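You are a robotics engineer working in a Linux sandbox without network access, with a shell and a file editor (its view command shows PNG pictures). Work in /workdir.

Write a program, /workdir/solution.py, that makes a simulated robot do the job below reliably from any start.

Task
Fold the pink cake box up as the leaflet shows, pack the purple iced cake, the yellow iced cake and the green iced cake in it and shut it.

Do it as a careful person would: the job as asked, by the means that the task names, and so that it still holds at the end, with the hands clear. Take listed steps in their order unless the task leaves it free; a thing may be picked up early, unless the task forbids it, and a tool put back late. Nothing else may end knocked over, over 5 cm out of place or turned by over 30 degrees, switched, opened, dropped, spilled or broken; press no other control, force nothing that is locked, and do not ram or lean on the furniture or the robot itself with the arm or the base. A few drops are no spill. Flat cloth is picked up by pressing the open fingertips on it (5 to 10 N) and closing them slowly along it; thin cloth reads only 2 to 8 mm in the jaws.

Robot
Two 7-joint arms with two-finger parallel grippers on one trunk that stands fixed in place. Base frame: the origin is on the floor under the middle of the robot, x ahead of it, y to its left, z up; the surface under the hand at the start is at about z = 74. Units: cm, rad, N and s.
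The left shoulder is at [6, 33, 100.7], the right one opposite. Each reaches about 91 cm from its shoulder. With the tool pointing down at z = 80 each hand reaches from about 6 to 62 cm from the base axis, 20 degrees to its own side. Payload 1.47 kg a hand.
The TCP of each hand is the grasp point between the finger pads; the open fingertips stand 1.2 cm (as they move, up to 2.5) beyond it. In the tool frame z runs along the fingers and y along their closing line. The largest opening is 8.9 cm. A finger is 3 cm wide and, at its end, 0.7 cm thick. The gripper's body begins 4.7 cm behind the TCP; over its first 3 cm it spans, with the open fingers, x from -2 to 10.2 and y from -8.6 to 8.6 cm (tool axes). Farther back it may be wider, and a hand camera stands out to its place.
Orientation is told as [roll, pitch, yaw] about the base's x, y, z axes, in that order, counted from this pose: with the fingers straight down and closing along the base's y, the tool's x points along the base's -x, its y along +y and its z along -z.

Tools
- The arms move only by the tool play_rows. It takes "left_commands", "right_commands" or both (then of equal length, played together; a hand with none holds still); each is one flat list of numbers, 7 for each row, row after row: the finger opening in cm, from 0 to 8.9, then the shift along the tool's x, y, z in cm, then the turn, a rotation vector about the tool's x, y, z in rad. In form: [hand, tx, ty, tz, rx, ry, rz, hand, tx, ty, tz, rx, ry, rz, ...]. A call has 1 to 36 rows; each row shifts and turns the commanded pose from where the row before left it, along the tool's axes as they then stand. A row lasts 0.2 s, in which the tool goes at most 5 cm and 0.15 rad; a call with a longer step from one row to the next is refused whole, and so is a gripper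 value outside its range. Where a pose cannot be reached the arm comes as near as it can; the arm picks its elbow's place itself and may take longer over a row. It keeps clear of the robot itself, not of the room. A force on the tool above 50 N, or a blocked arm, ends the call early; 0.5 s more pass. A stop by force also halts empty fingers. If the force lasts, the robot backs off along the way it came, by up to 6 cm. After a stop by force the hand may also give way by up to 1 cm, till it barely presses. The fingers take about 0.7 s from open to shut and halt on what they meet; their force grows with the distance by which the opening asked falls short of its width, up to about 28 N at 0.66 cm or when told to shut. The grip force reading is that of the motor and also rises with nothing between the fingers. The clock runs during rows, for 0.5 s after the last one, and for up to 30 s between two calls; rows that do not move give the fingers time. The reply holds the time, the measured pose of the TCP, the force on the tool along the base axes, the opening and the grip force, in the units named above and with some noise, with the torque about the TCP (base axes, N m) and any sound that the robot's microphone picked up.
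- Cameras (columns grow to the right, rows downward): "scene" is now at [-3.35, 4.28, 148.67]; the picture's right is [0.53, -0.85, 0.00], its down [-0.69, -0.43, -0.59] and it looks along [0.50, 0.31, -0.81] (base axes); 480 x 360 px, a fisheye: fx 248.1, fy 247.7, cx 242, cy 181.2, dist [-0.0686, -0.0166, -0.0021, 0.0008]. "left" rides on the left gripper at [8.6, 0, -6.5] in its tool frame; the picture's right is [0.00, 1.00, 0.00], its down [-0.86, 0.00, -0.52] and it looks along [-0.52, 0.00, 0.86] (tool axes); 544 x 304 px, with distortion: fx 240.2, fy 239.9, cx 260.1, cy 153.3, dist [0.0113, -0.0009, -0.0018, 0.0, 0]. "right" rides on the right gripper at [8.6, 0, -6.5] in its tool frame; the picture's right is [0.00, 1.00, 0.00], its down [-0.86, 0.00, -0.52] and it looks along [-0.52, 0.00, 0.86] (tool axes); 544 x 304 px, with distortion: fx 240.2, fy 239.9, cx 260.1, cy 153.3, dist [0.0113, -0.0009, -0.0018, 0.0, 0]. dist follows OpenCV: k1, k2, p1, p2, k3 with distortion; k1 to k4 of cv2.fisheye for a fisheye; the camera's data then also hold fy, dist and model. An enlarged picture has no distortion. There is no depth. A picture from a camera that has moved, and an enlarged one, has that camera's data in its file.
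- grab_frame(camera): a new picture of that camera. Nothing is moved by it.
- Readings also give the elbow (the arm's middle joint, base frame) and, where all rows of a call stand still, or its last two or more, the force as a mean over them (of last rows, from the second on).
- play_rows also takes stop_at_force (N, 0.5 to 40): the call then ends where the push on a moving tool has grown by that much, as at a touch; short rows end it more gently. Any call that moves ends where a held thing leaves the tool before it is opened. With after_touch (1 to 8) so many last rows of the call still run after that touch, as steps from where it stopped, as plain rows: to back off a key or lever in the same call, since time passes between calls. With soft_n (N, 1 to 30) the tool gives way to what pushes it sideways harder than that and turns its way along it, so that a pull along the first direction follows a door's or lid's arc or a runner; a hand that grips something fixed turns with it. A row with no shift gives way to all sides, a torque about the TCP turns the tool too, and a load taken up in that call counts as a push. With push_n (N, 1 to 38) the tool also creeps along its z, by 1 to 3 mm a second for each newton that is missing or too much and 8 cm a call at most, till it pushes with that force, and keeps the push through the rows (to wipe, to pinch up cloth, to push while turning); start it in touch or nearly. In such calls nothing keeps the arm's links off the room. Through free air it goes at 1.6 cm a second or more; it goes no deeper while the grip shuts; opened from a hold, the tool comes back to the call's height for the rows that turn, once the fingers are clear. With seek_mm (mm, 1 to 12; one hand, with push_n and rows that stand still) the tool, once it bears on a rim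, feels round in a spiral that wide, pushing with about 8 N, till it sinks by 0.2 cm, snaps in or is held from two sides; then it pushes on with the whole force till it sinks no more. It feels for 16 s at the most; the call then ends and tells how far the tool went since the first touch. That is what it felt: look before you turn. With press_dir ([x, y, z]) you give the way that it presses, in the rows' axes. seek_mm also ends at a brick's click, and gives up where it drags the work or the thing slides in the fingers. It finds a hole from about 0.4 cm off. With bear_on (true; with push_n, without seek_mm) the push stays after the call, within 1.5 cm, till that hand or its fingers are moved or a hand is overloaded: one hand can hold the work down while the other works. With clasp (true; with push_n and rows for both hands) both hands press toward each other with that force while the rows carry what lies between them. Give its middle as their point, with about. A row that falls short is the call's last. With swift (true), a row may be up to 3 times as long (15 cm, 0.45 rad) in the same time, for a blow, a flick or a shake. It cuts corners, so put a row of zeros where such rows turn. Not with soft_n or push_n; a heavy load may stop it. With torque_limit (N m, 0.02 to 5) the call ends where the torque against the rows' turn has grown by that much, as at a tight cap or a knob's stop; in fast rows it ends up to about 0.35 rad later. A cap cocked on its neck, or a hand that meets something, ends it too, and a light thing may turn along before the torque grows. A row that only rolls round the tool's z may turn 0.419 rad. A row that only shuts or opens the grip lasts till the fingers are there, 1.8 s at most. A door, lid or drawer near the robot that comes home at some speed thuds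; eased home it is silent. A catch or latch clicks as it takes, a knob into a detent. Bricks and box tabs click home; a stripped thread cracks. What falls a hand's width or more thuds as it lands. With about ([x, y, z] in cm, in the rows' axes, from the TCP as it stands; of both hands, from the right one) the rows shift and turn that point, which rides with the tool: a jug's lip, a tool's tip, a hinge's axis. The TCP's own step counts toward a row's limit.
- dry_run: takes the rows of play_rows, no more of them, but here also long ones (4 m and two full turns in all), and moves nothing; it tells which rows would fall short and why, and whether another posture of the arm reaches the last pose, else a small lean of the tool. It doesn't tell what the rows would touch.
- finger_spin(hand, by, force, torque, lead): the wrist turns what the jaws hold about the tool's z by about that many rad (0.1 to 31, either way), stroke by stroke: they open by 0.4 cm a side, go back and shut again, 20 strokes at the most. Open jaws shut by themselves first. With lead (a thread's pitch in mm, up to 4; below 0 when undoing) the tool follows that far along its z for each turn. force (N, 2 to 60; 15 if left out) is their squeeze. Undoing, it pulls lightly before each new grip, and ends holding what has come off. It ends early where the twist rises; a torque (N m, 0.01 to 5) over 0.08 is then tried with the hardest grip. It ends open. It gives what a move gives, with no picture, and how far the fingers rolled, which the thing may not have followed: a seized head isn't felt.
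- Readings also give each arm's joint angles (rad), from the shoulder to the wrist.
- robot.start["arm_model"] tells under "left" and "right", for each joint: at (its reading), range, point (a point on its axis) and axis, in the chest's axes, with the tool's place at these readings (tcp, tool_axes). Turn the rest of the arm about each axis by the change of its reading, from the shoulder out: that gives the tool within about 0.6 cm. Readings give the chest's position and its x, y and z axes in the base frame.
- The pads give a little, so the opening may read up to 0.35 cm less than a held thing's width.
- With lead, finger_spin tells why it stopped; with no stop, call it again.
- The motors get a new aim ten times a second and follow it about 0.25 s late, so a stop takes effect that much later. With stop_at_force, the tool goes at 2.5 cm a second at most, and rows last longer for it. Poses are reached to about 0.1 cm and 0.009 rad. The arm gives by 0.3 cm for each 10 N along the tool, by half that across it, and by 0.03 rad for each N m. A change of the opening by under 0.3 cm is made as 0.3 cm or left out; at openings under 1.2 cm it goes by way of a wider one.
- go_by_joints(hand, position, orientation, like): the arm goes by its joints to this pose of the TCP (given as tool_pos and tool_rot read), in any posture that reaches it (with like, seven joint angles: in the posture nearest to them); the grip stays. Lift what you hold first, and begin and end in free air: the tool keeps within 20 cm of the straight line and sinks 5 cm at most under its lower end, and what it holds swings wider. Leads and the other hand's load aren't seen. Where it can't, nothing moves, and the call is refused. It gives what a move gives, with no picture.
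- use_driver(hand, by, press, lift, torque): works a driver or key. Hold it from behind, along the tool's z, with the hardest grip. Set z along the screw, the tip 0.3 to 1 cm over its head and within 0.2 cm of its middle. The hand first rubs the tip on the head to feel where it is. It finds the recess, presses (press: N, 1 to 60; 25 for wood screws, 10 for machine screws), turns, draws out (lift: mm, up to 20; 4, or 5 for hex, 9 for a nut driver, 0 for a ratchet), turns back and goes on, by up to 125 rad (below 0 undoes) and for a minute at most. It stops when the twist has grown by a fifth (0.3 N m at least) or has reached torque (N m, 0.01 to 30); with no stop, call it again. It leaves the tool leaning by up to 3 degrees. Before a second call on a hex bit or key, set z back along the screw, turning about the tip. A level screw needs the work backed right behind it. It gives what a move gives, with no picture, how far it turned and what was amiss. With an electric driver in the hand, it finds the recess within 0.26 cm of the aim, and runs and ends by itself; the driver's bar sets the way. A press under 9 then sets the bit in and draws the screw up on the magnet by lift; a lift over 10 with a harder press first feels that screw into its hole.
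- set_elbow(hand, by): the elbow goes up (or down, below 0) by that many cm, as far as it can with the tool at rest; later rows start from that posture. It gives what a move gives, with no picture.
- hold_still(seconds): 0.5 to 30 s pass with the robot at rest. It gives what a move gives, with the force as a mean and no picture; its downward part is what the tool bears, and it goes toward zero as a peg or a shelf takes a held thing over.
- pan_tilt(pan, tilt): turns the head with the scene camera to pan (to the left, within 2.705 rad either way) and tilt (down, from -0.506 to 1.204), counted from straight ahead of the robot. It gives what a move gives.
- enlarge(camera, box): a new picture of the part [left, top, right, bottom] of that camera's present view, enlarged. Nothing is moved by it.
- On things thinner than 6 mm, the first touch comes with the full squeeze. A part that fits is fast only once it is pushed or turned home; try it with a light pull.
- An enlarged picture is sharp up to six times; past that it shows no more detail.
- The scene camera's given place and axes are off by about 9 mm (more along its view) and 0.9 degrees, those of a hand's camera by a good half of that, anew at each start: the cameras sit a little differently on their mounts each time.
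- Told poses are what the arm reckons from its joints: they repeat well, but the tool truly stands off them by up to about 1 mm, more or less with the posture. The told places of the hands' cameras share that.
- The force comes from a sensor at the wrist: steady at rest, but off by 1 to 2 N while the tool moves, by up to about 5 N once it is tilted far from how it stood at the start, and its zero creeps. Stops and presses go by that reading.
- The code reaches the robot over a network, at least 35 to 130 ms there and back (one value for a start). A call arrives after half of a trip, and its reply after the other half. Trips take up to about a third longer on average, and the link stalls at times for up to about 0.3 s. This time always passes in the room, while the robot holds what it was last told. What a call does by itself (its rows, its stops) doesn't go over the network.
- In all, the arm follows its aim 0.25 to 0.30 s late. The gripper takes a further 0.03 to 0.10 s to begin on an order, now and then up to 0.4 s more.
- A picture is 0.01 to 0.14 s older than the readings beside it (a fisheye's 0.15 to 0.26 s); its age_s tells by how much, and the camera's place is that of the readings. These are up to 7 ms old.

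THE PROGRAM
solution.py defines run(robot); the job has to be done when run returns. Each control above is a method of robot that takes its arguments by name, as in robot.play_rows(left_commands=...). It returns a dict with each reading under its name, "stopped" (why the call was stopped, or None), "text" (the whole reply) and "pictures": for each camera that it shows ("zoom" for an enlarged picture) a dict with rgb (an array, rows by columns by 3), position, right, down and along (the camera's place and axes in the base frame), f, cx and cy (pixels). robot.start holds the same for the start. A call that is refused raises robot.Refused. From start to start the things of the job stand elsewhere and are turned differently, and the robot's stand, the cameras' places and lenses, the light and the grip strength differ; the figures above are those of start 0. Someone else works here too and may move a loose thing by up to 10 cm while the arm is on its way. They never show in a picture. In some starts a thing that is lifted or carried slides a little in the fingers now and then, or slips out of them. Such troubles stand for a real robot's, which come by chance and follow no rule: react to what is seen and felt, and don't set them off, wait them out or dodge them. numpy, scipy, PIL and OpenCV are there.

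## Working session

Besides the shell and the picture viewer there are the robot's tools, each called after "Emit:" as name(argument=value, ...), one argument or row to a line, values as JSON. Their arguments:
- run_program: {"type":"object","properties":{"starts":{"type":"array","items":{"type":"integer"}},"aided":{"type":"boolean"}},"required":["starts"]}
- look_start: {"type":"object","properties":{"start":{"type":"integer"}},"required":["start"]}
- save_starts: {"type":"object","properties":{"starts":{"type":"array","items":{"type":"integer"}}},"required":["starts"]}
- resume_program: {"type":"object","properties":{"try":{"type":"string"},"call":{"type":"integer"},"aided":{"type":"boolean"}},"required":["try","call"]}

Start 0 reads:
time: 0.0
left_tool_pos: [29.34, 43.58, 100.01]
left_tool_rot: [0.0, -0.002, -0.002]
left_contact_force: [0.0, 0.0, 0.0]
left_moment: [0.0, 0.0, 0.0]
left_grip_width: 8.89
left_gripper_force: 0.1
left_joint angles: [-0.942, -0.86, 0.38, 2.583, 0.29, 1.391, 2.4]
left_elbow: [-3.6, 16.48, 123.49]
right_tool_pos: [46.27, 0.59, 97.58]
right_tool_rot: [0.002, 0.0, 0.0]
right_contact_force: [0.0, 0.0, 0.0]
right_moment: [0.0, 0.0, 0.0]
right_grip_width: 8.89
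right_gripper_force: 0.0
right_joint angles: [0.506, 0.18, 0.204, 1.801, -0.038, 1.164, -2.419]
right_elbow: [14.5, -27.11, 128.59]
chest position: [0.01, -0.0, 100.69]
chest axes: [[1.0, 0.0, 0.0], [0.0, 1.0, 0.0], [0.0, 0.0, 1.0]]
head pan, tilt: [0.559, 0.941]
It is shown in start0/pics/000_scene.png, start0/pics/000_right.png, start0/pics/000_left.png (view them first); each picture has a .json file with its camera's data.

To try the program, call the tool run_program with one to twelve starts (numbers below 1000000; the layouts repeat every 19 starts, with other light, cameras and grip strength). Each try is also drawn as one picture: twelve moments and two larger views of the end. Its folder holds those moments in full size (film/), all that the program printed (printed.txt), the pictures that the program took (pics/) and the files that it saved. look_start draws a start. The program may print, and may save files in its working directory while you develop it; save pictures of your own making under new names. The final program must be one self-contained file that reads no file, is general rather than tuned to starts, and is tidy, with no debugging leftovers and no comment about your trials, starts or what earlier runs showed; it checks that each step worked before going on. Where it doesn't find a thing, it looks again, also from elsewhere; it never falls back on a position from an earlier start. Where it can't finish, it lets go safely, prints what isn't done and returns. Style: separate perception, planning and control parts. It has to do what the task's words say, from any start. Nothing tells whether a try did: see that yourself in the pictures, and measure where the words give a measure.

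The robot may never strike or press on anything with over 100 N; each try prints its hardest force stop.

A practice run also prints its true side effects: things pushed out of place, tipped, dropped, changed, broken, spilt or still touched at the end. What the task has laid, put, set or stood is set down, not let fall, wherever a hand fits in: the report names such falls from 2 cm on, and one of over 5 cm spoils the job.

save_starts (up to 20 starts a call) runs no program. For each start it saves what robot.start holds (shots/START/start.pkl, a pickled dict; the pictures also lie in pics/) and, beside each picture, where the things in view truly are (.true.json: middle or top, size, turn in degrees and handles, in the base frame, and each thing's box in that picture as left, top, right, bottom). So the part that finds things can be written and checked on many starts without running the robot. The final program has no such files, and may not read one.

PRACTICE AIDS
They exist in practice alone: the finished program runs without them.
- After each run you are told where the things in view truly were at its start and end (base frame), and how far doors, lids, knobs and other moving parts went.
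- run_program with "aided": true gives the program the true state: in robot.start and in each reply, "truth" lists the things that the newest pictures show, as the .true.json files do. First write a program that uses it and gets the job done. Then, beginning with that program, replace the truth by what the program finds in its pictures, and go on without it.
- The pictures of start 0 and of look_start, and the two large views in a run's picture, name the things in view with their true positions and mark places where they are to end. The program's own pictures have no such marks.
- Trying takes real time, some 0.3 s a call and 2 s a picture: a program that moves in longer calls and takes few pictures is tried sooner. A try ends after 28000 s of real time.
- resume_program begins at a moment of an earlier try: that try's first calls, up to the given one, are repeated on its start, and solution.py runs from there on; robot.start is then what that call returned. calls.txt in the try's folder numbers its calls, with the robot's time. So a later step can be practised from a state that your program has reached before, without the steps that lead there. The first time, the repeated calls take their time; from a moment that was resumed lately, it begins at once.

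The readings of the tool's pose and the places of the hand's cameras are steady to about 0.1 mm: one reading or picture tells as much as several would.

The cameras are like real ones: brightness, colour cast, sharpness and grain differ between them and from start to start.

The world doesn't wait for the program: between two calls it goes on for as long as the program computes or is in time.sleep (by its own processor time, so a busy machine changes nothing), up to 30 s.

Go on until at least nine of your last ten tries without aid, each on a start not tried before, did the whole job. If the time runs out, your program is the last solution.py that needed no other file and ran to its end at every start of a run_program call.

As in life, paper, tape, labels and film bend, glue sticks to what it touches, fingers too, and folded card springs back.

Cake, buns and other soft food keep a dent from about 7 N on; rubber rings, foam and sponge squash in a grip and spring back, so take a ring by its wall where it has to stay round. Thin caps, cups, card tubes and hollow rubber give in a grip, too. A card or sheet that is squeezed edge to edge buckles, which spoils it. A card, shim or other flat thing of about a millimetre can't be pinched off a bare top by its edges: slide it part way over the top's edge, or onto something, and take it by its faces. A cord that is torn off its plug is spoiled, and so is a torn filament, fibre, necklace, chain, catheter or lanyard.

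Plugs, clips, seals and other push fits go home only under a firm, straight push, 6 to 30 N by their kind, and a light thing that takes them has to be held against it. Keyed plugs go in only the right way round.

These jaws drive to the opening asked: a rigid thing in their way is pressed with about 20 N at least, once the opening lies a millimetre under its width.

```bash
cd /workdir; ls -laR . | head -50; cat start0/pics/*.json; nproc; free -g; python3 -c "import cv2, scipy, numpy; print(cv2.__version__, scipy.__version__, numpy.__version__)"
```

```text
.:
total 16
drwxr-xr-x  4 agent agent 4096 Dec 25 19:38 .
drwxr-xr-x 22 root  root  4096 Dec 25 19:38 ..
drwxr-xr-x  2 agent agent 4096 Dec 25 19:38 pics
drwxr-xr-x  3 agent agent 4096 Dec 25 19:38 start0

./pics:
total 8
drwxr-xr-x 2 agent agent 4096 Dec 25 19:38 .
drwxr-xr-x 4 agent agent 4096 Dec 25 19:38 ..

./start0:
total 12
drwxr-xr-x 3 agent agent 4096 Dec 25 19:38 .
drwxr-xr-x 4 agent agent 4096 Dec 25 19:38 ..
drwxr-xr-x 2 agent agent 4096 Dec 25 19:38 pics

./start0/pics:
total 660
drwxr-xr-x 2 agent agent   4096 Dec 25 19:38 .
drwxr-xr-x 3 agent agent   4096 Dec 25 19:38 ..
-rw-r--r-- 1 agent agent    271 Jan  1  1970 000_left.json
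-rw-r--r-- 1 agent agent 212162 Jan  1  1970 000_left.png
-rw-r--r-- 1 agent agent    268 Jan  1  1970 000_right.json
-rw-r--r-- 1 agent agent 206467 Jan  1  1970 000_right.png
-rw-r--r-- 1 agent agent    272 Jan  1  1970 000_scene.json
-rw-r--r-- 1 agent agent 232234 Jan  1  1970 000_scene.png
{"position": [20.69, 43.56, 106.31], "right": [0.0016, 1.0, -0.0004], "down": [0.8555, -0.0011, 0.5179], "along": [0.5179, -0.0012, -0.8555], "f": 240.2, "cx": 260.1, "cy": 153.3, "fy": 239.9, "dist": [0.0113, -0.0009, -0.0018, 0.0, 0], "model": "radial", "age_s": 0.038}{"position": [37.72, 0.64, 104.02], "right": [0.0009, 1.0, 0.0009], "down": [0.8555, -0.0013, 0.5178], "along": [0.5178, 0.0003, -0.8555], "f": 240.2, "cx": 260.1, "cy": 153.3, "fy": 239.9, "dist": [0.0113, -0.0009, -0.0018, 0.0, 0], "model": "radial", "age_s": 0.029}{"position": [-3.35, 4.28, 148.67], "right": [0.5298, -0.8481, 0.0], "down": [-0.6853, -0.4281, -0.5892], "along": [0.4997, 0.3121, -0.808], "f": 248.1, "cx": 242.0, "cy": 181.2, "fy": 247.7, "dist": [-0.0686, -0.0166, -0.0021, 0.0008], "model": "fisheye", "age_s": 0.207}2
               total        used        free      shared  buff/cache   available
Mem:               3           0           3           0           0           3
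Swap:              0           0           0
4.12.0 1.16.1 2.3.5
```

View /workdir/start0/pics/000_scene.png

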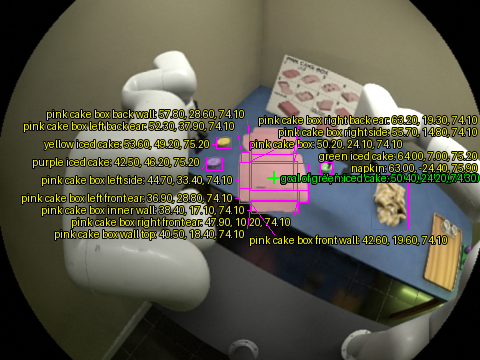

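View /workdir/start0/pics/000_right.png

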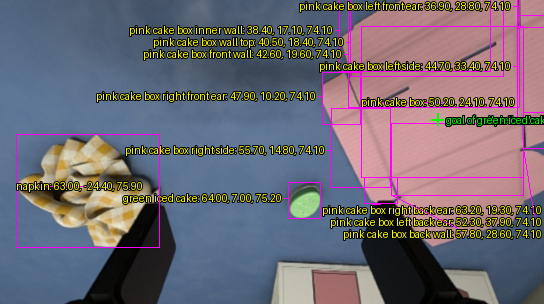

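View /workdir/start0/pics/000_left.png

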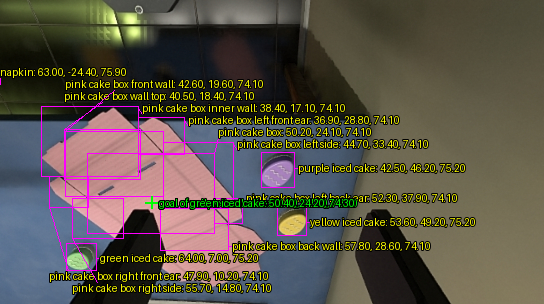

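Emit:
save_starts(
  starts=[0,1,2,3,4,5,6,7,8,9,10,11,12,13,14,15,16,17,18],
)

```text
shots/0: start.pkl, pics/000_scene.true.json, pics/000_right.true.json, pics/000_left.true.json
shots/1: start.pkl, pics/000_scene.true.json, pics/000_right.true.json, pics/000_left.true.json
shots/2: start.pkl, pics/000_scene.true.json, pics/000_right.true.json, pics/000_left.true.json
shots/3: start.pkl, pics/000_scene.true.json, pics/000_right.true.json, pics/000_left.true.json
shots/4: start.pkl, pics/000_scene.true.json, pics/000_right.true.json, pics/000_left.true.json
shots/5: start.pkl, pics/000_scene.true.json, pics/000_right.true.json, pics/000_left.true.json
shots/6: start.pkl, pics/000_scene.true.json, pics/000_right.true.json, pics/000_left.true.json
shots/7: start.pkl, pics/000_scene.true.json, pics/000_right.true.json, pics/000_left.true.json
shots/8: start.pkl, pics/000_scene.true.json, pics/000_right.true.json, pics/000_left.true.json
shots/9: start.pkl, pics/000_scene.true.json, pics/000_right.true.json, pics/000_left.true.json
shots/10: start.pkl, pics/000_scene.true.json, pics/000_right.true.json, pics/000_left.true.json
shots/11: start.pkl, pics/000_scene.true.json, pics/000_right.true.json, pics/000_left.true.json
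shots/12: start.pkl, pics/000_scene.true.json, pics/000_right.true.json, pics/000_left.true.json
shots/13: start.pkl, pics/000_scene.true.json, pics/000_right.true.json, pics/000_left.true.json
shots/14: start.pkl, pics/000_scene.true.json, pics/000_right.true.json, pics/000_left.true.json
shots/15: start.pkl, pics/000_scene.true.json, pics/000_right.true.json, pics/000_left.true.json
shots/16: start.pkl, pics/000_scene.true.json, pics/000_right.true.json, pics/000_left.true.json
shots/17: start.pkl, pics/000_scene.true.json, pics/000_right.true.json, pics/000_left.true.json
shots/18: start.pkl, pics/000_scene.true.json, pics/000_right.true.json, pics/000_left.true.json
```

```bash
cd /workdir; ls -R shots | head -40; cat shots/0/pics/000_scene.true.json
```

```text
shots:
0
1
10
11
12
13
14
15
16
17
18
2
3
4
5
6
7
8
9

shots/0:
pics
start.pkl

shots/0/pics:
000_left.json
000_left.png
000_left.true.json
000_right.json
000_right.png
000_right.true.json
000_scene.json
000_scene.png
000_scene.true.json

shots/1:
pics
start.pkl

{"time_s": 0.0, "things": [{"name": "pink cake box", "centre": [50.2, 24.1, 74.1], "size": [17.3, 13.3, 0.3], "yaw": -59.0, "tilt": 0, "foot_top_z": [74.0, 74.3], "box": [249, 161, 297, 190]}, {"name": "purple iced cake", "centre": [42.5, 46.2, 75.2], "size": [5.9, 4.3, 2.5], "yaw": 139.0, "tilt": 0, "foot_top_z": [74.0, 76.5], "box": [206, 157, 222, 170]}, {"name": "pink cake box inside", "top": [50.4, 24.2, 74.3], "size": [14.6, 9.6], "yaw": -59.0}, {"name": "yellow iced cake", "centre": [53.6, 49.2, 75.2], "size": [5.9, 4.3, 2.5], "yaw": 144.0, "tilt": 0, "foot_top_z": [74.0, 76.5], "box": [216, 137, 231, 148]}, {"name": "green iced cake", "centre": [64.0, 7.0, 75.2], "size": [5.9, 4.3, 2.5], "yaw": 148.0, "tilt": 0, "foot_top_z": [74.0, 76.5],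 "box": [320, 162, 332, 174]}, {"name": "pink cake box right front ear", "centre": [47.9, 10.2, 74.1], "handles": [[45.9, 9.5, 74.1]], "moves": "turns", "axis": [-0.51, 0.86, 0.0], "pivot": [50.3, 11.5, 74.1], "now": -0.0, "shut_open": [90.0, 0.0], "box": [297, 190, 308, 202]}, {"name": "pink cake box right side", "centre": [55.7, 14.8, 74.1], "moves": "turns", "axis": [-0.86, -0.51, 0.0], "pivot": [54.6, 16.7, 74.1], "now": 0.0, "shut_open": [90.0, 0.0], "box": [293, 163, 308, 190]}, {"name": "pink cake box inner wall", "centre": [38.4, 17.1, 74.1], "handles": [[37.2, 16.5, 74.1]], "moves": "turns", "axis": [-0.51, 0.86, 0.0], "pivot": [40.2, 18.2, 74.1], "now": 0.0, "shut_open": [90.0, 0.0], "box": [251, 201, 298, 213]}, {"name": "pink cake box wall top", "centre": [40.5, 18.4, 74.1], "moves": "turns", "axis": [-0.51, 0.86, 0.0], "pivot": [40.8, 18.6, 74.1], "now": -0.0, "shut_open": [90.0, 0.0], "box": [251, 200, 297, 201]}, {"name": "pink cake box front wall", "centre": [42.6, 19.6, 74.1], "moves": "turns", "axis": [-0.51, 0.86, 0.0], "pivot": [44.5, 20.7, 74.1], "now": -0.0, "shut_open": [90.0, 0.0], "box": [249, 190, 299, 201]}, {"name": "pink cake box left front ear", "centre": [36.9, 28.8, 74.1], "handles": [[35.6, 27.0, 74.1]], "moves": "turns", "axis": [-0.51, 0.86, 0.0], "pivot": [39.2, 30.3, 74.1], "now": -0.0, "shut_open": [90.0, 0.0], "box": [239, 188, 249, 203]}, {"name": "pink cake box left side", "centre": [44.7, 33.4, 74.1], "moves": "turns", "axis": [0.86, 0.51, 0.0], "pivot": [45.8, 31.6, 74.1], "now": 0.0, "shut_open": [90.0, 0.0], "box": [239, 162, 251, 188]}, {"name": "pink cake box right back ear", "centre": [63.2, 19.3, 74.1], "handles": [[64.6, 20.6, 74.1]], "moves": "turns", "axis": [0.51, -0.86, 0.0], "pivot": [61.2, 18.0, 74.1], "now": 0.0, "shut_open":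 [90.0, 0.0], "box": [293, 153, 303, 163]}, {"name": "pink cake box left back ear", "centre": [52.3, 37.9, 74.1], "handles": [[54.3, 38.0, 74.1]], "moves": "turns", "axis": [0.51, -0.86, 0.0], "pivot": [50.1, 36.7, 74.1], "now": 0.0, "shut_open": [90.0, 0.0], "box": [241, 152, 249, 162]}, {"name": "napkin", "centre": [63.0, -24.4, 75.9], "corners": [[52.5, -22.7, 74.1], [59.2, -33.4, 74.8], [75.9, -31.5, 74.1], [71.1, -16.9, 76.0]], "top_z": 80.5, "own_corners": [[61.6, -27.1, 74.0], [52.5, -22.7, 74.1], [61.8, -15.9, 74.6], [75.9, -31.5, 74.1]], "lies_open": 0.24, "box": [371, 179, 408, 229]}, {"name": "pink cake box back wall", "centre": [57.8, 28.6, 74.1], "moves": "turns", "axis": [0.51, -0.86, 0.0], "pivot": [56.0, 27.5, 74.1], "now": -0.0, "shut_open": [90.0, 0.0], "box": [251, 154, 293, 163]}]}
```

```bash
cd /workdir; python3 -c "
import pickle, json
s=pickle.load(open('shots/0/start.pkl','rb'))
for k,v in s.items():
    if k=='pictures':
        for c,p in v.items(): print(c,{a:(b if a!='rgb' else b.shape) for a,b in p.items()})
    else: print(k,':',v)
import glob
for i in range(19):
    names={}
    for f in glob.glob(f'shots/{i}/pics/*.true.json'):
        for t in json.load(open(f))['things']: names[t['name']]=t
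    s=pickle.load(open(f'shots/{i}/start.pkl','rb'))
    print(i, s['left_tool_pos'], s['right_tool_pos'], s['head pan, tilt'] if 'head pan, tilt' in s else '')
    for n,t in names.items():
        if 'box ' in n and 'inside' not in n: continue
        print('    ',n,t.get('centre',t.get('top')),t.get('size'),t.get('yaw'))
"
```

```text
stopped : None
text : time: 0.0
left_tool_pos: [29.34, 43.58, 100.01]
left_tool_rot: [0.0, -0.002, -0.002]
left_contact_force: [0.0, 0.0, 0.0]
left_moment: [0.0, 0.0, 0.0]
left_grip_width: 8.89
left_gripper_force: 0.1
left_joint angles: [-0.942, -0.86, 0.38, 2.583, 0.29, 1.391, 2.4]
left_elbow: [-3.6, 16.48, 123.49]
right_tool_pos: [46.27, 0.59, 97.58]
right_tool_rot: [0.002, 0.0, 0.0]
right_contact_force: [0.0, 0.0, 0.0]
right_moment: [0.0, 0.0, 0.0]
right_grip_width: 8.89
right_gripper_force: 0.0
right_joint angles: [0.506, 0.18, 0.204, 1.801, -0.038, 1.164, -2.419]
right_elbow: [14.5, -27.11, 128.59]
chest position: [0.01, -0.0, 100.69]
chest axes: [[1.0, 0.0, 0.0], [0.0, 1.0, 0.0], [0.0, 0.0, 1.0]]
head pan, tilt: [0.559, 0.941]
time : 0.0
left_tool_pos : [29.34, 43.58, 100.01]
left_tool_rot : [0.0, -0.002, -0.002]
left_contact_force : [0.0, 0.0, 0.0]
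left_moment : [0.0, 0.0, 0.0]
left_grip_width : 8.89
left_gripper_force : 0.1
left_joint angles : [-0.942, -0.86, 0.38, 2.583, 0.29, 1.391, 2.4]
left_elbow : [-3.6, 16.48, 123.49]
right_tool_pos : [46.27, 0.59, 97.58]
right_tool_rot : [0.002, 0.0, 0.0]
right_contact_force : [0.0, 0.0, 0.0]
right_moment : [0.0, 0.0, 0.0]
right_grip_width : 8.89
right_gripper_force : 0.0
right_joint angles : [0.506, 0.18, 0.204, 1.801, -0.038, 1.164, -2.419]
right_elbow : [14.5, -27.11, 128.59]
chest position : [0.01, -0.0, 100.69]
chest axes : [[1.0, 0.0, 0.0], [0.0, 1.0, 0.0], [0.0, 0.0, 1.0]]
head pan, tilt : [0.559, 0.941]
scene {'position': array([ -3.35,   4.28, 148.67]), 'right': array([ 0.5298, -0.8481,  0.    ]), 'down': array([-0.6853, -0.4281, -0.5892]), 'along': array([ 0.4997,  0.3121, -0.808 ]), 'f': 248.1, 'cx': 242.0, 'cy': 181.2, 'fy': 247.7, 'dist': array([-0.0686, -0.0166, -0.0021,  0.0008]), 'model': 'fisheye', 'age_s': 0.207, 'rgb': (360, 480, 3)}
right {'position': array([ 37.72,   0.64, 104.02]), 'right': array([9.e-04, 1.e+00, 9.e-04]), 'down': array([ 0.8555, -0.0013,  0.5178]), 'along': array([ 5.178e-01,  3.000e-04, -8.555e-01]), 'f': 240.2, 'cx': 260.1, 'cy': 153.3, 'fy': 239.9, 'dist': array([ 0.0113, -0.0009, -0.0018,  0.    ,  0.    ]), 'model': 'radial', 'age_s': 0.029, 'rgb': (304, 544, 3)}
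left {'position': array([ 20.69,  43.56, 106.31]), 'right': array([ 1.6e-03,  1.0e+00, -4.0e-04]), 'down': array([ 0.8555, -0.0011,  0.5179]), 'along': array([ 0.5179, -0.0012, -0.8555]), 'f': 240.2, 'cx': 260.1, 'cy': 153.3, 'fy': 239.9, 'dist': array([ 0.0113, -0.0009, -0.0018,  0.    ,  0.    ]), 'model': 'radial', 'age_s': 0.038, 'rgb': (304, 544, 3)}
arm_model : {'left': {'at': [-0.94195, -0.86097, 0.37961, 2.58256, 0.29042, 1.39015, 2.39948], 'range': [[-3.05433, 3.05433], [-2.02458, 2.05949], [-3.05433, 3.05433], [-0.05236, 3.15905], [-3.05433, 3.05433], [-1.65806, 3.10669], [-3.05433, 3.05433]], 'point': [[6.0, 33.0, 0.0], [6.0, 33.0, 0.0], [-7.07, 15.03, 19.09], [-3.63, 16.45, 22.79], [23.71, 38.46, 23.97], [23.71, 38.46, 23.97], [29.33, 43.59, 14.28]], 'axis': [[0.0, 0.0, -1.0], [-0.8087, 0.5882, 0.0], [0.4462, 0.6134, -0.6517], [-0.609, 0.7417, 0.2811], [-0.726, -0.664, 0.1789], [-0.6749, 0.7379, -0.0006], [-0.0009, -0.0001, 1.0]], 'slides': [False, False, False, False, False, False, False], 'tcp': [29.34, 43.59, -0.7], 'tool_axes': [[-1.0, 0.0012, -0.0009], [0.0012, 1.0, 0.0001], [0.0009, 0.0001, -1.0]]}, 'right': {'at': [0.50667, 0.17907, 0.20385, 1.80031, -0.03857, 1.16466, -2.41833], 'range': [[-3.05433, 3.05433], [-2.02458, 2.05949], [-3.05433, 3.05433], [-0.05236, 3.15905], [-3.05433, 3.05433], [-1.65806, 3.10669], [-3.05433, 3.05433]], 'point': [[6.0, -33.0, 0.0], [6.0, -33.0, 0.0], [10.56, -30.47, 28.83], [14.47, -27.08, 27.92], [40.57, -4.47, 21.55], [40.57, -4.47, 21.55], [46.27, 0.57, 11.86]], 'axis': [[0.0, 0.0, 1.0], [-0.4853, 0.8743, 0.0], [0.1558, 0.0865, 0.984], [-0.6495, 0.7595, 0.0361], [0.6893, 0.6081, -0.3938], [-0.6614, 0.7501, 0.0006], [0.0007, 0.0014, -1.0]], 'slides': [False, False, False, False, False, False, False], 'tcp': [46.28, 0.6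, -3.12], 'tool_axes': [[-1.0, 0.0006, -0.0007], [0.0006, 1.0, 0.0014], [0.0007, 0.0014, -1.0]]}}
0 [29.34, 43.58, 100.01] [46.27, 0.59, 97.58] [0.559, 0.941]
     pink cake box [50.2, 24.1, 74.1] [17.3, 13.3, 0.3] -59.0
     purple iced cake [42.5, 46.2, 75.2] [5.9, 4.3, 2.5] 139.0
     pink cake box inside [50.4, 24.2, 74.3] [14.6, 9.6] -59.0
     yellow iced cake [53.6, 49.2, 75.2] [5.9, 4.3, 2.5] 144.0
     green iced cake [64.0, 7.0, 75.2] [5.9, 4.3, 2.5] 148.0
     napkin [63.0, -24.4, 75.9] None None
1 [33.87, 42.38, 98.37] [46.25, 0.36, 106.74] [0.051, 0.813]
     pink cake box [60.1, 19.2, 74.1] [17.3, 13.3, 0.3] 96.0
     purple iced cake [52.6, 49.0, 75.2] [5.9, 4.3, 2.5] -54.0
     pink cake box inside [60.0, 19.2, 74.3] [14.6, 9.6] 96.0
     yellow iced cake [58.7, 38.5, 75.2] [5.9, 4.3, 2.5] -39.0
     green iced cake [46.0, -1.4, 75.2] [5.9, 4.3, 2.5] -129.0
     napkin [63.1, -24.4, 75.9] None None
2 [26.68, 37.83, 99.58] [45.74, 6.88, 102.56] [0.056, 1.084]
     pink cake box [42.5, 16.7, 74.1] [17.3, 13.3, 0.3] -82.0
     purple iced cake [38.0, 40.0, 75.2] [5.9, 4.3, 2.5] -63.0
     pink cake box inside [42.6, 16.7, 74.3] [14.6, 9.6] -82.0
     yellow iced cake [56.6, 38.7, 75.2] [5.9, 4.3, 2.5] -8.0
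     green iced cake [40.4, -4.1, 75.2] [5.9, 4.3, 2.5] 41.0
3 [26.17, 38.16, 104.16] [38.95, 4.16, 108.14] [0.618, 0.773]
     pink cake box [37.8, 22.3, 74.1] [17.3, 13.3, 0.3] -92.0
     purple iced cake [35.2, 43.3, 75.2] [5.9, 4.3, 2.5] -156.0
     pink cake box inside [38.0, 22.3, 74.3] [14.6, 9.6] -92.0
     yellow iced cake [54.7, 37.8, 75.2] [5.9, 4.3, 2.5] -178.0
     green iced cake [42.2, 3.4, 75.2] [5.9, 4.3, 2.5] -53.0
4 [39.52, 35.91, 107.55] [55.99, -8.7, 99.63] [0.485, 1.087]
     pink cake box [52.8, 12.0, 74.1] [17.3, 13.3, 0.3] -57.0
     purple iced cake [41.8, 31.9, 75.2] [5.9, 4.3, 2.5] -28.0
     pink cake box inside [53.0, 12.1, 74.3] [14.6, 9.6] -57.0
     yellow iced cake [51.7, 34.0, 75.2] [5.9, 4.3, 2.5] -42.0
     green iced cake [44.7, -19.6, 75.2] [5.9, 4.3, 2.5] 13.0
     napkin [58.1, -34.4, 75.9] None None
5 [42.01, 40.58, 104.25] [51.02, 1.68, 103.38] [0.529, 0.803]
     pink cake box [47.6, 19.0, 74.1] [17.3, 13.3, 0.3] -103.0
     purple iced cake [67.6, 45.8, 75.2] [5.9, 4.3, 2.5] -154.0
     pink cake box inside [47.8, 19.0, 74.3] [14.6, 9.6] -103.0
     yellow iced cake [51.1, 40.4, 75.2] [5.9, 4.3, 2.5] 61.0
     green iced cake [58.6, -1.6, 75.2] [5.9, 4.3, 2.5] 109.0
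6 [44.38, 40.72, 102.14] [38.72, -5.85, 105.21] [0.576, 0.956]
     pink cake box [56.5, 9.7, 74.1] [17.3, 13.3, 0.3] -159.0
     purple iced cake [36.2, 39.6, 75.2] [5.9, 4.3, 2.5] 34.0
     pink cake box inside [56.6, 9.6, 74.3] [14.6, 9.6] -159.0
     yellow iced cake [68.3, 29.7, 75.2] [5.9, 4.3, 2.5] 112.0
     green iced cake [42.4, -6.6, 75.2] [5.9, 4.3, 2.5] -169.0
7 [42.5, 44.29, 108.15] [46.15, 3.06, 103.81] [0.232, 1.033]
     pink cake box [53.2, 15.5, 74.1] [17.3, 13.3, 0.3] -72.0
     purple iced cake [59.4, 37.0, 75.2] [5.9, 4.3, 2.5] 134.0
     pink cake box inside [53.4, 15.5, 74.3] [14.6, 9.6] -72.0
     yellow iced cake [51.4, 46.8, 75.2] [5.9, 4.3, 2.5] -32.0
     green iced cake [58.5, -3.6, 75.2] [5.9, 4.3, 2.5] 144.0
8 [38.04, 34.67, 107.55] [51.52, 0.21, 99.36] [0.517, 0.553]
     pink cake box [51.7, 14.4, 74.1] [17.3, 13.3, 0.3] -103.0
     purple iced cake [44.5, 38.2, 75.2] [5.9, 4.3, 2.5] -76.0
     pink cake box inside [51.9, 14.3, 74.3] [14.6, 9.6] -103.0
     yellow iced cake [59.1, 35.2, 75.2] [5.9, 4.3, 2.5] -174.0
     green iced cake [45.9, -7.0, 75.2] [5.9, 4.3, 2.5] 127.0
9 [29.5, 35.63, 104.1] [46.05, 4.52, 102.78] [0.344, 0.935]
     pink cake box [46.5, 19.9, 74.1] [17.3, 13.3, 0.3] -72.0
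     purple iced cake [53.7, 43.2, 75.2] [5.9, 4.3, 2.5] -58.0
     pink cake box inside [46.7, 20.0, 74.3] [14.6, 9.6] -72.0
     yellow iced cake [29.3, 34.1, 75.2] [5.9, 4.3, 2.5] 91.0
     green iced cake [35.3, -13.0, 75.2] [5.9, 4.3, 2.5] -87.0
10 [31.12, 38.82, 106.26] [46.23, -0.63, 103.03] [0.496, 0.724]
     pink cake box [51.0, 17.8, 74.1] [17.3, 13.3, 0.3] 81.0
     purple iced cake [45.1, 37.3, 75.2] [5.9, 4.3, 2.5] 34.0
     pink cake box inside [50.8, 17.8, 74.3] [14.6, 9.6] 81.0
     yellow iced cake [57.9, 41.5, 75.2] [5.9, 4.3, 2.5] -154.0
     green iced cake [51.7, -2.2, 75.2] [5.9, 4.3, 2.5] -20.0
11 [41.23, 49.04, 103.37] [46.19, 2.88, 100.38] [0.559, 0.937]
     pink cake box [50.9, 24.0, 74.1] [17.3, 13.3, 0.3] -99.0
     purple iced cake [38.5, 48.1, 75.2] [5.9, 4.3, 2.5] -17.0
     pink cake box inside [51.1, 24.0, 74.3] [14.6, 9.6] -99.0
     yellow iced cake [61.6, 47.1, 75.2] [5.9, 4.3, 2.5] 119.0
     green iced cake [41.3, 7.2, 75.2] [5.9, 4.3, 2.5] 170.0
     napkin [58.1, -24.4, 75.9] None None
12 [26.46, 37.99, 101.27] [45.99, 5.09, 101.96] [-0.003, 0.782]
     pink cake box [42.9, 19.6, 74.1] [17.3, 13.3, 0.3] -128.0
     purple iced cake [32.0, 46.2, 75.2] [5.9, 4.3, 2.5] 37.0
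     pink cake box inside [43.0, 19.4, 74.3] [14.6, 9.6] -128.0
     yellow iced cake [50.1, 37.5, 75.2] [5.9, 4.3, 2.5] -14.0
     green iced cake [33.0, -1.6, 75.2] [5.9, 4.3, 2.5] 155.0
13 [27.3, 37.39, 107.91] [38.96, 4.03, 106.83] [0.51, 0.681]
     pink cake box [41.3, 20.3, 74.1] [17.3, 13.3, 0.3] -64.0
     purple iced cake [33.2, 47.2, 75.2] [5.9, 4.3, 2.5] -1.0
     pink cake box inside [41.5, 20.4, 74.3] [14.6, 9.6] -64.0
     yellow iced cake [45.7, 44.2, 75.2] [5.9, 4.3, 2.5] -77.0
     green iced cake [39.3, -2.4, 75.2] [5.9, 4.3, 2.5] 12.0
14 [36.54, 50.06, 108.18] [46.23, 2.27, 97.28] [0.414, 1.201]
     pink cake box [37.5, 25.9, 74.1] [17.3, 13.3, 0.3] -86.0
     purple iced cake [40.3, 52.4, 75.2] [5.9, 4.3, 2.5] 107.0
     pink cake box inside [37.7, 26.0, 74.3] [14.6, 9.6] -86.0
     yellow iced cake [51.7, 46.0, 75.2] [5.9, 4.3, 2.5] 41.0
     green iced cake [36.5, 5.6, 75.2] [5.9, 4.3, 2.5] 130.0
     napkin [53.0, -24.4, 75.9] None None
15 [31.11, 34.27, 98.67] [46.11, -4.0, 103.06] [0.679, 0.536]
     pink cake box [55.6, 18.4, 74.1] [17.3, 13.3, 0.3] -79.0
     purple iced cake [52.5, 40.1, 75.2] [5.9, 4.3, 2.5] -140.0
     pink cake box inside [55.8, 18.5, 74.3] [14.6, 9.6] -79.0
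     yellow iced cake [43.6, 43.1, 75.2] [5.9, 4.3, 2.5] 116.0
     green iced cake [69.0, -6.3, 75.2] [5.9, 4.3, 2.5] -78.0
16 [30.65, 39.38, 103.33] [45.39, 8.97, 100.48] [0.365, 1.201]
     pink cake box [40.8, 30.7, 74.1] [17.3, 13.3, 0.3] -111.0
     purple iced cake [30.6, 54.7, 75.2] [5.9, 4.3, 2.5] 54.0
     pink cake box inside [41.0, 30.7, 74.3] [14.6, 9.6] -111.0
     yellow iced cake [53.1, 48.9, 75.2] [5.9, 4.3, 2.5] 127.0
     green iced cake [38.4, 11.5, 75.2] [5.9, 4.3, 2.5] 13.0
17 [36.96, 38.65, 108.17] [39.04, 3.39, 105.97] [0.281, 0.974]
     pink cake box [44.8, 14.5, 74.1] [17.3, 13.3, 0.3] -73.0
     purple iced cake [43.5, 38.5, 75.2] [5.9, 4.3, 2.5] -122.0
     pink cake box inside [45.0, 14.5, 74.3] [14.6, 9.6] -73.0
     yellow iced cake [35.3, 37.5, 75.2] [5.9, 4.3, 2.5] -172.0
     green iced cake [54.4, -7.2, 75.2] [5.9, 4.3, 2.5] -18.0
18 [43.76, 37.3, 99.29] [46.32, 0.3, 105.85] [0.047, 0.792]
     pink cake box [47.5, 12.4, 74.1] [17.3, 13.3, 0.3] -70.0
     purple iced cake [45.3, 31.1, 75.2] [5.9, 4.3, 2.5] -51.0
     pink cake box inside [47.7, 12.4, 74.3] [14.6, 9.6] -70.0
     yellow iced cake [38.7, 41.2, 75.2] [5.9, 4.3, 2.5] -82.0
     green iced cake [50.7, -7.1, 75.2] [5.9, 4.3, 2.5] -174.0
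```

```bash
cd /workdir; python3 -c "
from PIL import Image
ims=[Image.open(f'shots/{i}/pics/000_scene.png') for i in range(19)]
for k in range(2):
    W=Image.new('RGB',(480*4,360*3))
    for j,im in enumerate(ims[k*12:k*12+12]): W.paste(im,((j%4)*480,(j//4)*360))
    W.save(f'/tmp/m{k}.png')
"
```

```text
(no output)
```

View /tmp/m0.png

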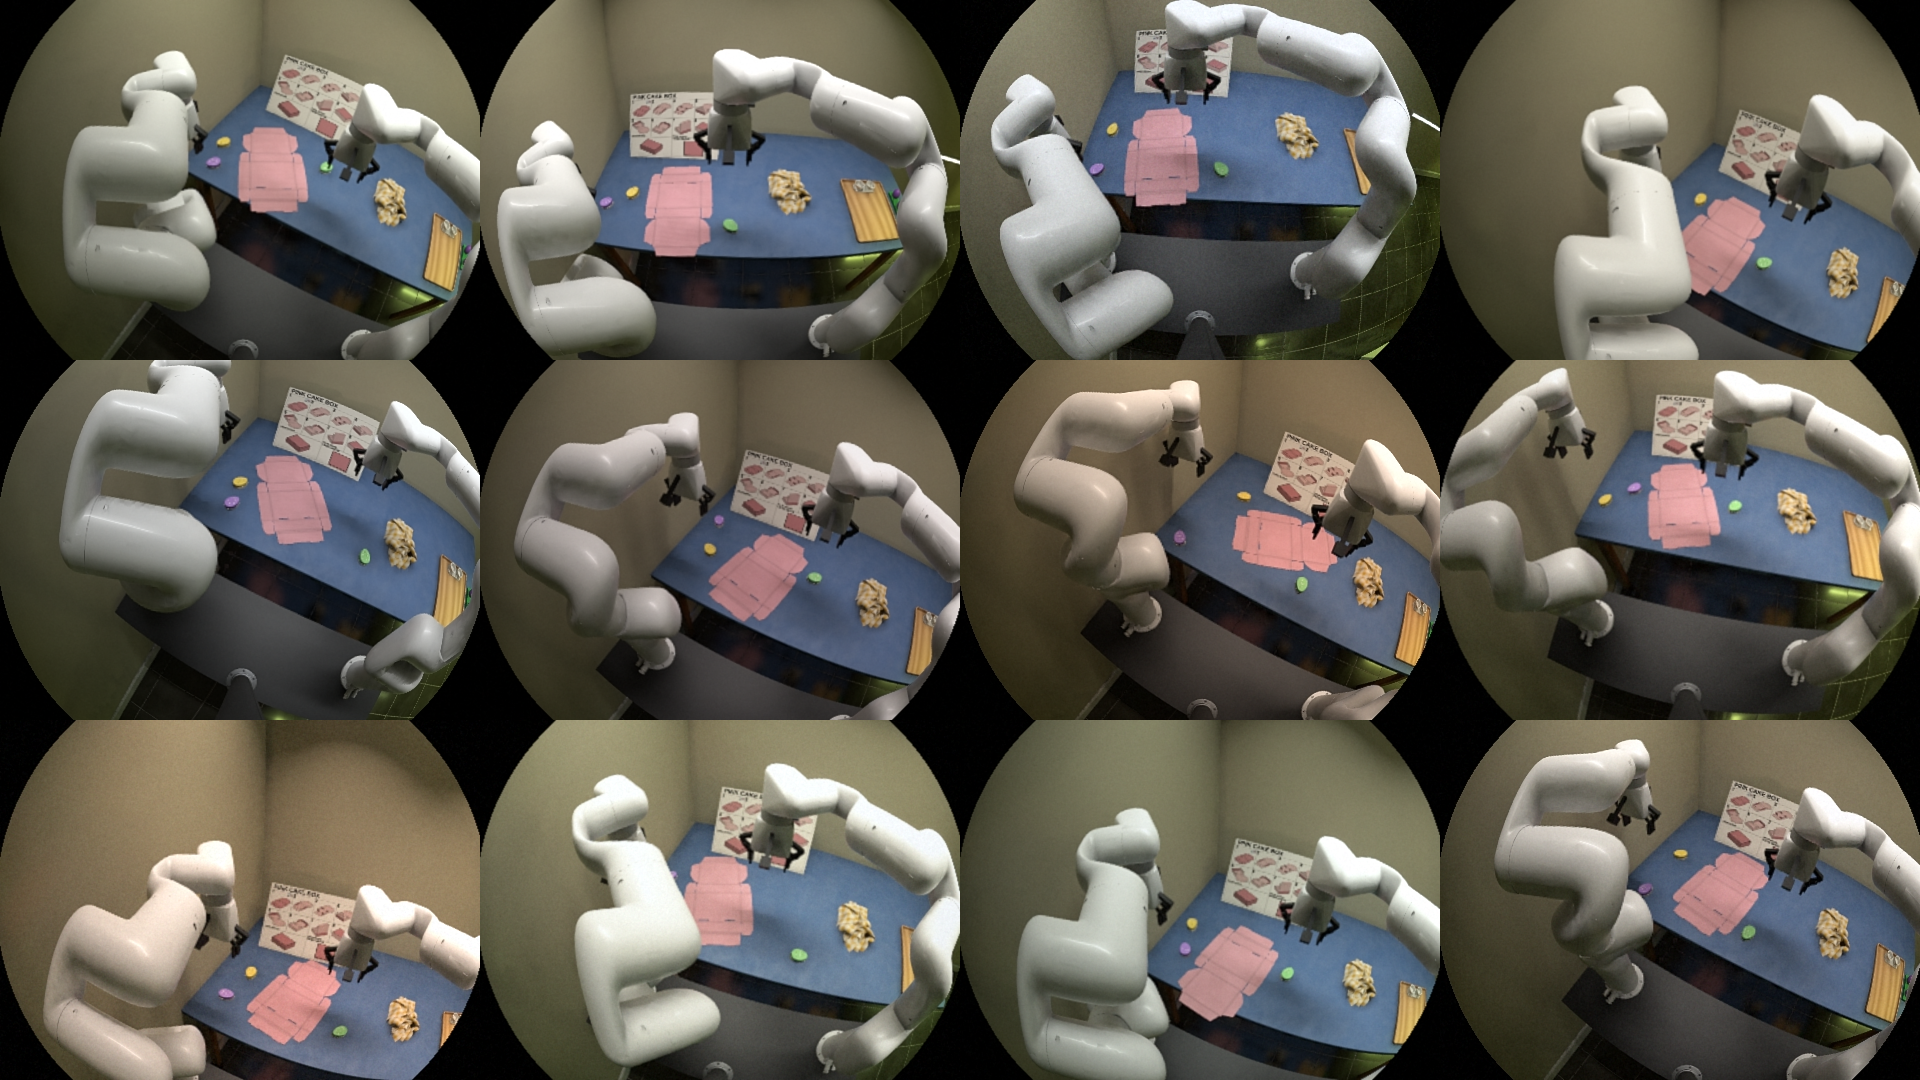

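```bash
cd /workdir; cat > solution.py <<'EOF'
import numpy as np, json
from scipy.spatial.transform import Rotation as Rot
R0=np.diag([-1.,1,-1])
def pose(r,h):
    return np.array(r[h+'_tool_pos']), Rot.from_euler('xyz',r[h+'_tool_rot']).as_matrix()@R0
def goto(robot,r,h,p1,R1,g=8.9):
    p0,Ra=pose(r,h)
    rv=Rot.from_matrix(Ra.T@R1).as_rotvec()
    n=int(max(np.linalg.norm(p1-p0)/4,np.linalg.norm(rv)/0.14))+1
    rows=[];R=Ra
    for i in range(n):
        rows+= [g]+list(R.T@(p1-p0)/n)+list(rv/n)
        R=R@Rot.from_rotvec(rv/n).as_matrix()
    return robot.play_rows(**{h+'_commands':rows})
def run(robot):
    r=robot.start
    print(json.dumps(r['truth']))
    r=goto(robot,r,'right',np.array([46,-15,105.]),R0)
    print(r['text'])
    print(r['pictures'].keys())
    z=robot.enlarge(camera='scene',box=[260,50,370,140])
    print(z['text'])
    z=robot.enlarge(camera='scene',box=[215,115,335,220])
    print(json.dumps(z['truth']))
    R=Rot.from_euler('y',-0.6).as_matrix()@R0
    r=goto(robot,r,'left',np.array([66,25,100.]),R)
    print(r['text'])
    z=robot.grab_frame(camera='left')
    for b in ([100,0,420,180],[100,120,420,300]):
        z=robot.enlarge(camera='left',box=b)
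EOF
```

```text
(no output)
```

Emit:
run_program(
  starts=[0],
  aided=true,
)

```text
start 0: the program ran to its end; ended at 5 s after 7 calls; force stops 0; side effects: none; picture: runs/002_start0/film.png
truly, at the start (base frame, cm): pink cake box middle [50.2, 24.1, 74.1], turned -59.0 degrees; purple iced cake middle [42.5, 46.2, 75.2], turned 139.0 degrees; pink cake box inside top [50.4, 24.2, 74.3], turned -59.0 degrees; yellow iced cake middle [53.6, 49.2, 75.2], turned 144.0 degrees; green iced cake middle [64.0, 7.0, 75.2], turned 148.0 degrees; pink cake box right front ear middle [47.9, 10.2, 74.1], turned to -0.0 degrees (shut 90.0, open 0.0); pink cake box right side middle [55.7, 14.8, 74.1], turned to 0.0 degrees (shut 90.0, open 0.0); pink cake box inner wall middle [38.4, 17.1, 74.1], turned to 0.0 degrees (shut 90.0, open 0.0); pink cake box wall top middle [40.5, 18.4, 74.1], turned to -0.0 degrees (shut 90.0, open 0.0); pink cake box front wall middle [42.6, 19.6, 74.1], turned to -0.0 degrees (shut 90.0, open 0.0); pink cake box left front ear middle [36.9, 28.8, 74.1], turned to -0.0 degrees (shut 90.0, open 0.0); pink cake box left side middle [44.7, 33.4, 74.1], turned to 0.0 degrees (shut 90.0, open 0.0); pink cake box right back ear middle [63.2, 19.3, 74.1], turned to 0.0 degrees (shut 90.0, open 0.0); pink cake box left back ear middle [52.3, 37.9, 74.1], turned to 0.0 degrees (shut 90.0, open 0.0); napkin middle [63.0, -24.4, 75.9], its own corners [[61.6, -27.1, 74.0], [52.5, -22.7, 74.1], [61.8, -15.9, 74.6], [75.9, -31.5, 74.1]], 24% lying open; pink cake box back wall middle [57.8, 28.6, 74.1], turned to -0.0 degrees (shut 90.0, open 0.0)
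truly, at the end (base frame, cm): pink cake box middle [50.2, 24.1, 74.1], turned -59.0 degrees; pink cake box inside top [50.4, 24.2, 74.3], turned -59.0 degrees; green iced cake middle [64.0, 7.0, 75.2], turned 148.0 degrees; pink cake box right lid wing middle [70.2, 24.5, 74.1], turned to 0.0 degrees (shut 90.0, open 0.0); pink cake box right back ear middle [63.2, 19.3, 74.1], turned to 0.0 degrees (shut 90.0, open 0.0); pink cake box lid middle [65.0, 32.8, 74.1], turned to -0.0 degrees (shut 90.0, open 0.0); pink cake box back wall middle [57.8, 28.6, 74.1], turned to -0.0 degrees (shut 90.0, open 0.0); pink cake box lid flap middle [71.7, 36.8, 74.1], turned to 0.0 degrees (shut 90.0, open 0.0); pink cake box right side middle [55.7, 14.8, 74.1], turned to 0.0 degrees (shut 90.0, open 0.0); leaflet middle [92.1, 23.5, 87.3], turned -95.0 degrees; pink cake box left lid wing middle [60.2, 41.4, 74.1], turned to 0.0 degrees (shut 90.0, open 0.0); pink cake box left side middle [44.7, 33.4, 74.1], turned to 0.0 degrees (shut 90.0, open 0.0); pink cake box right front ear middle [47.9, 10.2, 74.1], turned to -0.0 degrees (shut 90.0, open 0.0); napkin middle [63.0, -24.4, 75.9], its own corners [[61.6, -27.1, 74.0], [52.5, -22.7, 74.1], [61.8, -15.9, 74.6], [75.9, -31.5, 74.1]], 24% lying open; pink cake box front wall middle [42.6, 19.6, 74.1], turned to -0.0 degrees (shut 90.0, open 0.0); pink cake box wall top middle [40.5, 18.4, 74.1], turned to -0.0 degrees (shut 90.0, open 0.0)
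truly, parts that move: pink cake box right front ear turns from 90 (shut) to 0 (open) degrees: -0 at the start, -0 to -0 on the way, -0 at the end; pink cake box right side turns from 90 (shut) to 0 (open) degrees: 0 at the start, 0 to 0 on the way, 0 at the end; pink cake box inner wall turns from 90 (shut) to 0 (open) degrees: 0 at the start, 0 to 0 on the way, 0 at the end; pink cake box wall top turns from 90 (shut) to 0 (open) degrees: -0 at the start, -0 to -0 on the way, -0 at the end; pink cake box front wall turns from 90 (shut) to 0 (open) degrees: -0 at the start, -0 to -0 on the way, -0 at the end; pink cake box left front ear turns from 90 (shut) to 0 (open) degrees: -0 at the start, -0 to -0 on the way, -0 at the end; pink cake box left side turns from 90 (shut) to 0 (open) degrees: 0 at the start, 0 to 0 on the way, 0 at the end; pink cake box right back ear turns from 90 (shut) to 0 (open) degrees: 0 at the start, 0 to 0 on the way, 0 at the end
[[61.6, -27.1, 74.0], [52.5, -22.7, 74.1], [61.8, -15.9, 74.6], [75.9, -31.5, 74.1]], "lies_open": 0.24}, {"name": "pink cake box left back ear", "centre": [52.3, 37.9, 74.1], "handles": [[54.3, 38.0, 74.1]], "moves": "turns", "axis": [0.51, -0.86, 0.0], "pivot": [50.1, 36.7, 74.1], "now": 0.0, "shut_open": [90.0, 0.0]}, {"name": "pink cake box front wall", "centre": [42.6, 19.6, 74.1], "moves": "turns", "axis": [-0.51, 0.86, 0.0], "pivot": [44.5, 20.7, 74.1], "now": -0.0, "shut_open": [90.0, 0.0]}, {"name": "pink cake box wall top", "centre": [40.5, 18.4, 74.1], "moves": "turns", "axis": [-0.51, 0.86, 0.0], "pivot": [40.8, 18.6, 74.1], "now": -0.0, "shut_open": [90.0, 0.0]}, {"name": "pink cake box inner wall", "centre": [38.4, 17.1, 74.1], "handles": [[37.2, 16.5, 74.1]], "moves": "turns", "axis": [-0.51, 0.86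, 0.0], "pivot": [40.2, 18.2, 74.1], "now": 0.0, "shut_open": [90.0, 0.0]}, {"name": "pink cake box right front ear", "centre": [47.9, 10.2, 74.1], "handles": [[45.9, 9.5, 74.1]], "moves": "turns", "axis": [-0.51, 0.86, 0.0], "pivot": [50.3, 11.5, 74.1], "now": -0.0, "shut_open": [90.0, 0.0]}, {"name": "pink cake box left lid wing", "centre": [60.2, 41.4, 74.1], "handles": [[60.5, 42.8, 74.1]], "moves": "turns", "axis": [0.86, 0.51, 0.0], "pivot": [60.8, 39.9, 74.1], "now": 0.0, "shut_open": [90.0, 0.0]}, {"name": "pink cake box back wall", "centre": [57.8, 28.6, 74.1], "moves": "turns", "axis": [0.51, -0.86, 0.0], "pivot": [56.0, 27.5, 74.1], "now": -0.0, "shut_open": [90.0, 0.0]}, {"name": "pink cake box right side", "centre": [55.7, 14.8, 74.1], "moves": "turns", "axis": [-0.86, -0.51, 0.0], "pivot": [54.6, 16.7, 74.1], "now": 0.0, "shut_open": [90.0, 0.0]}]
time: 4.7
left_tool_pos: [66.04, 25.07, 100.08]
left_tool_rot: [-0.005, -0.599, 0.007]
left_contact_force: [0.7, -0.5, 0.3]
left_moment: [0.11, 0.07, 0.05]
left_grip_width: 8.89
left_gripper_force: 0.1
left_joint angles: [-1.696, -0.426, 1.761, 2.044, 0.684, 0.482, 2.831]
left_elbow: [12.81, 20.8, 127.0]
right_tool_pos: [46.03, -15.02, 105.04]
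right_tool_rot: [0.002, -0.002, 0.0]
right_contact_force: [0.5, -0.3, -0.4]
right_moment: [0.05, 0.08, -0.01]
right_grip_width: 8.89
right_gripper_force: 0.0
right_joint angles: [0.346, -0.14, 0.07, 1.955, 0.01, 1.325, -2.728]
right_elbow: [6.9, -32.32, 130.4]
left joints allow a turn about the tool's z of: [6.283, -0.524]
chest position: [0.01, -0.0, 100.69]
chest axes: [[1.0, 0.0, 0.0], [0.0, 1.0, 0.0], [0.0, 0.0, 1.0]]
head pan, tilt: [0.559, 0.941]
```

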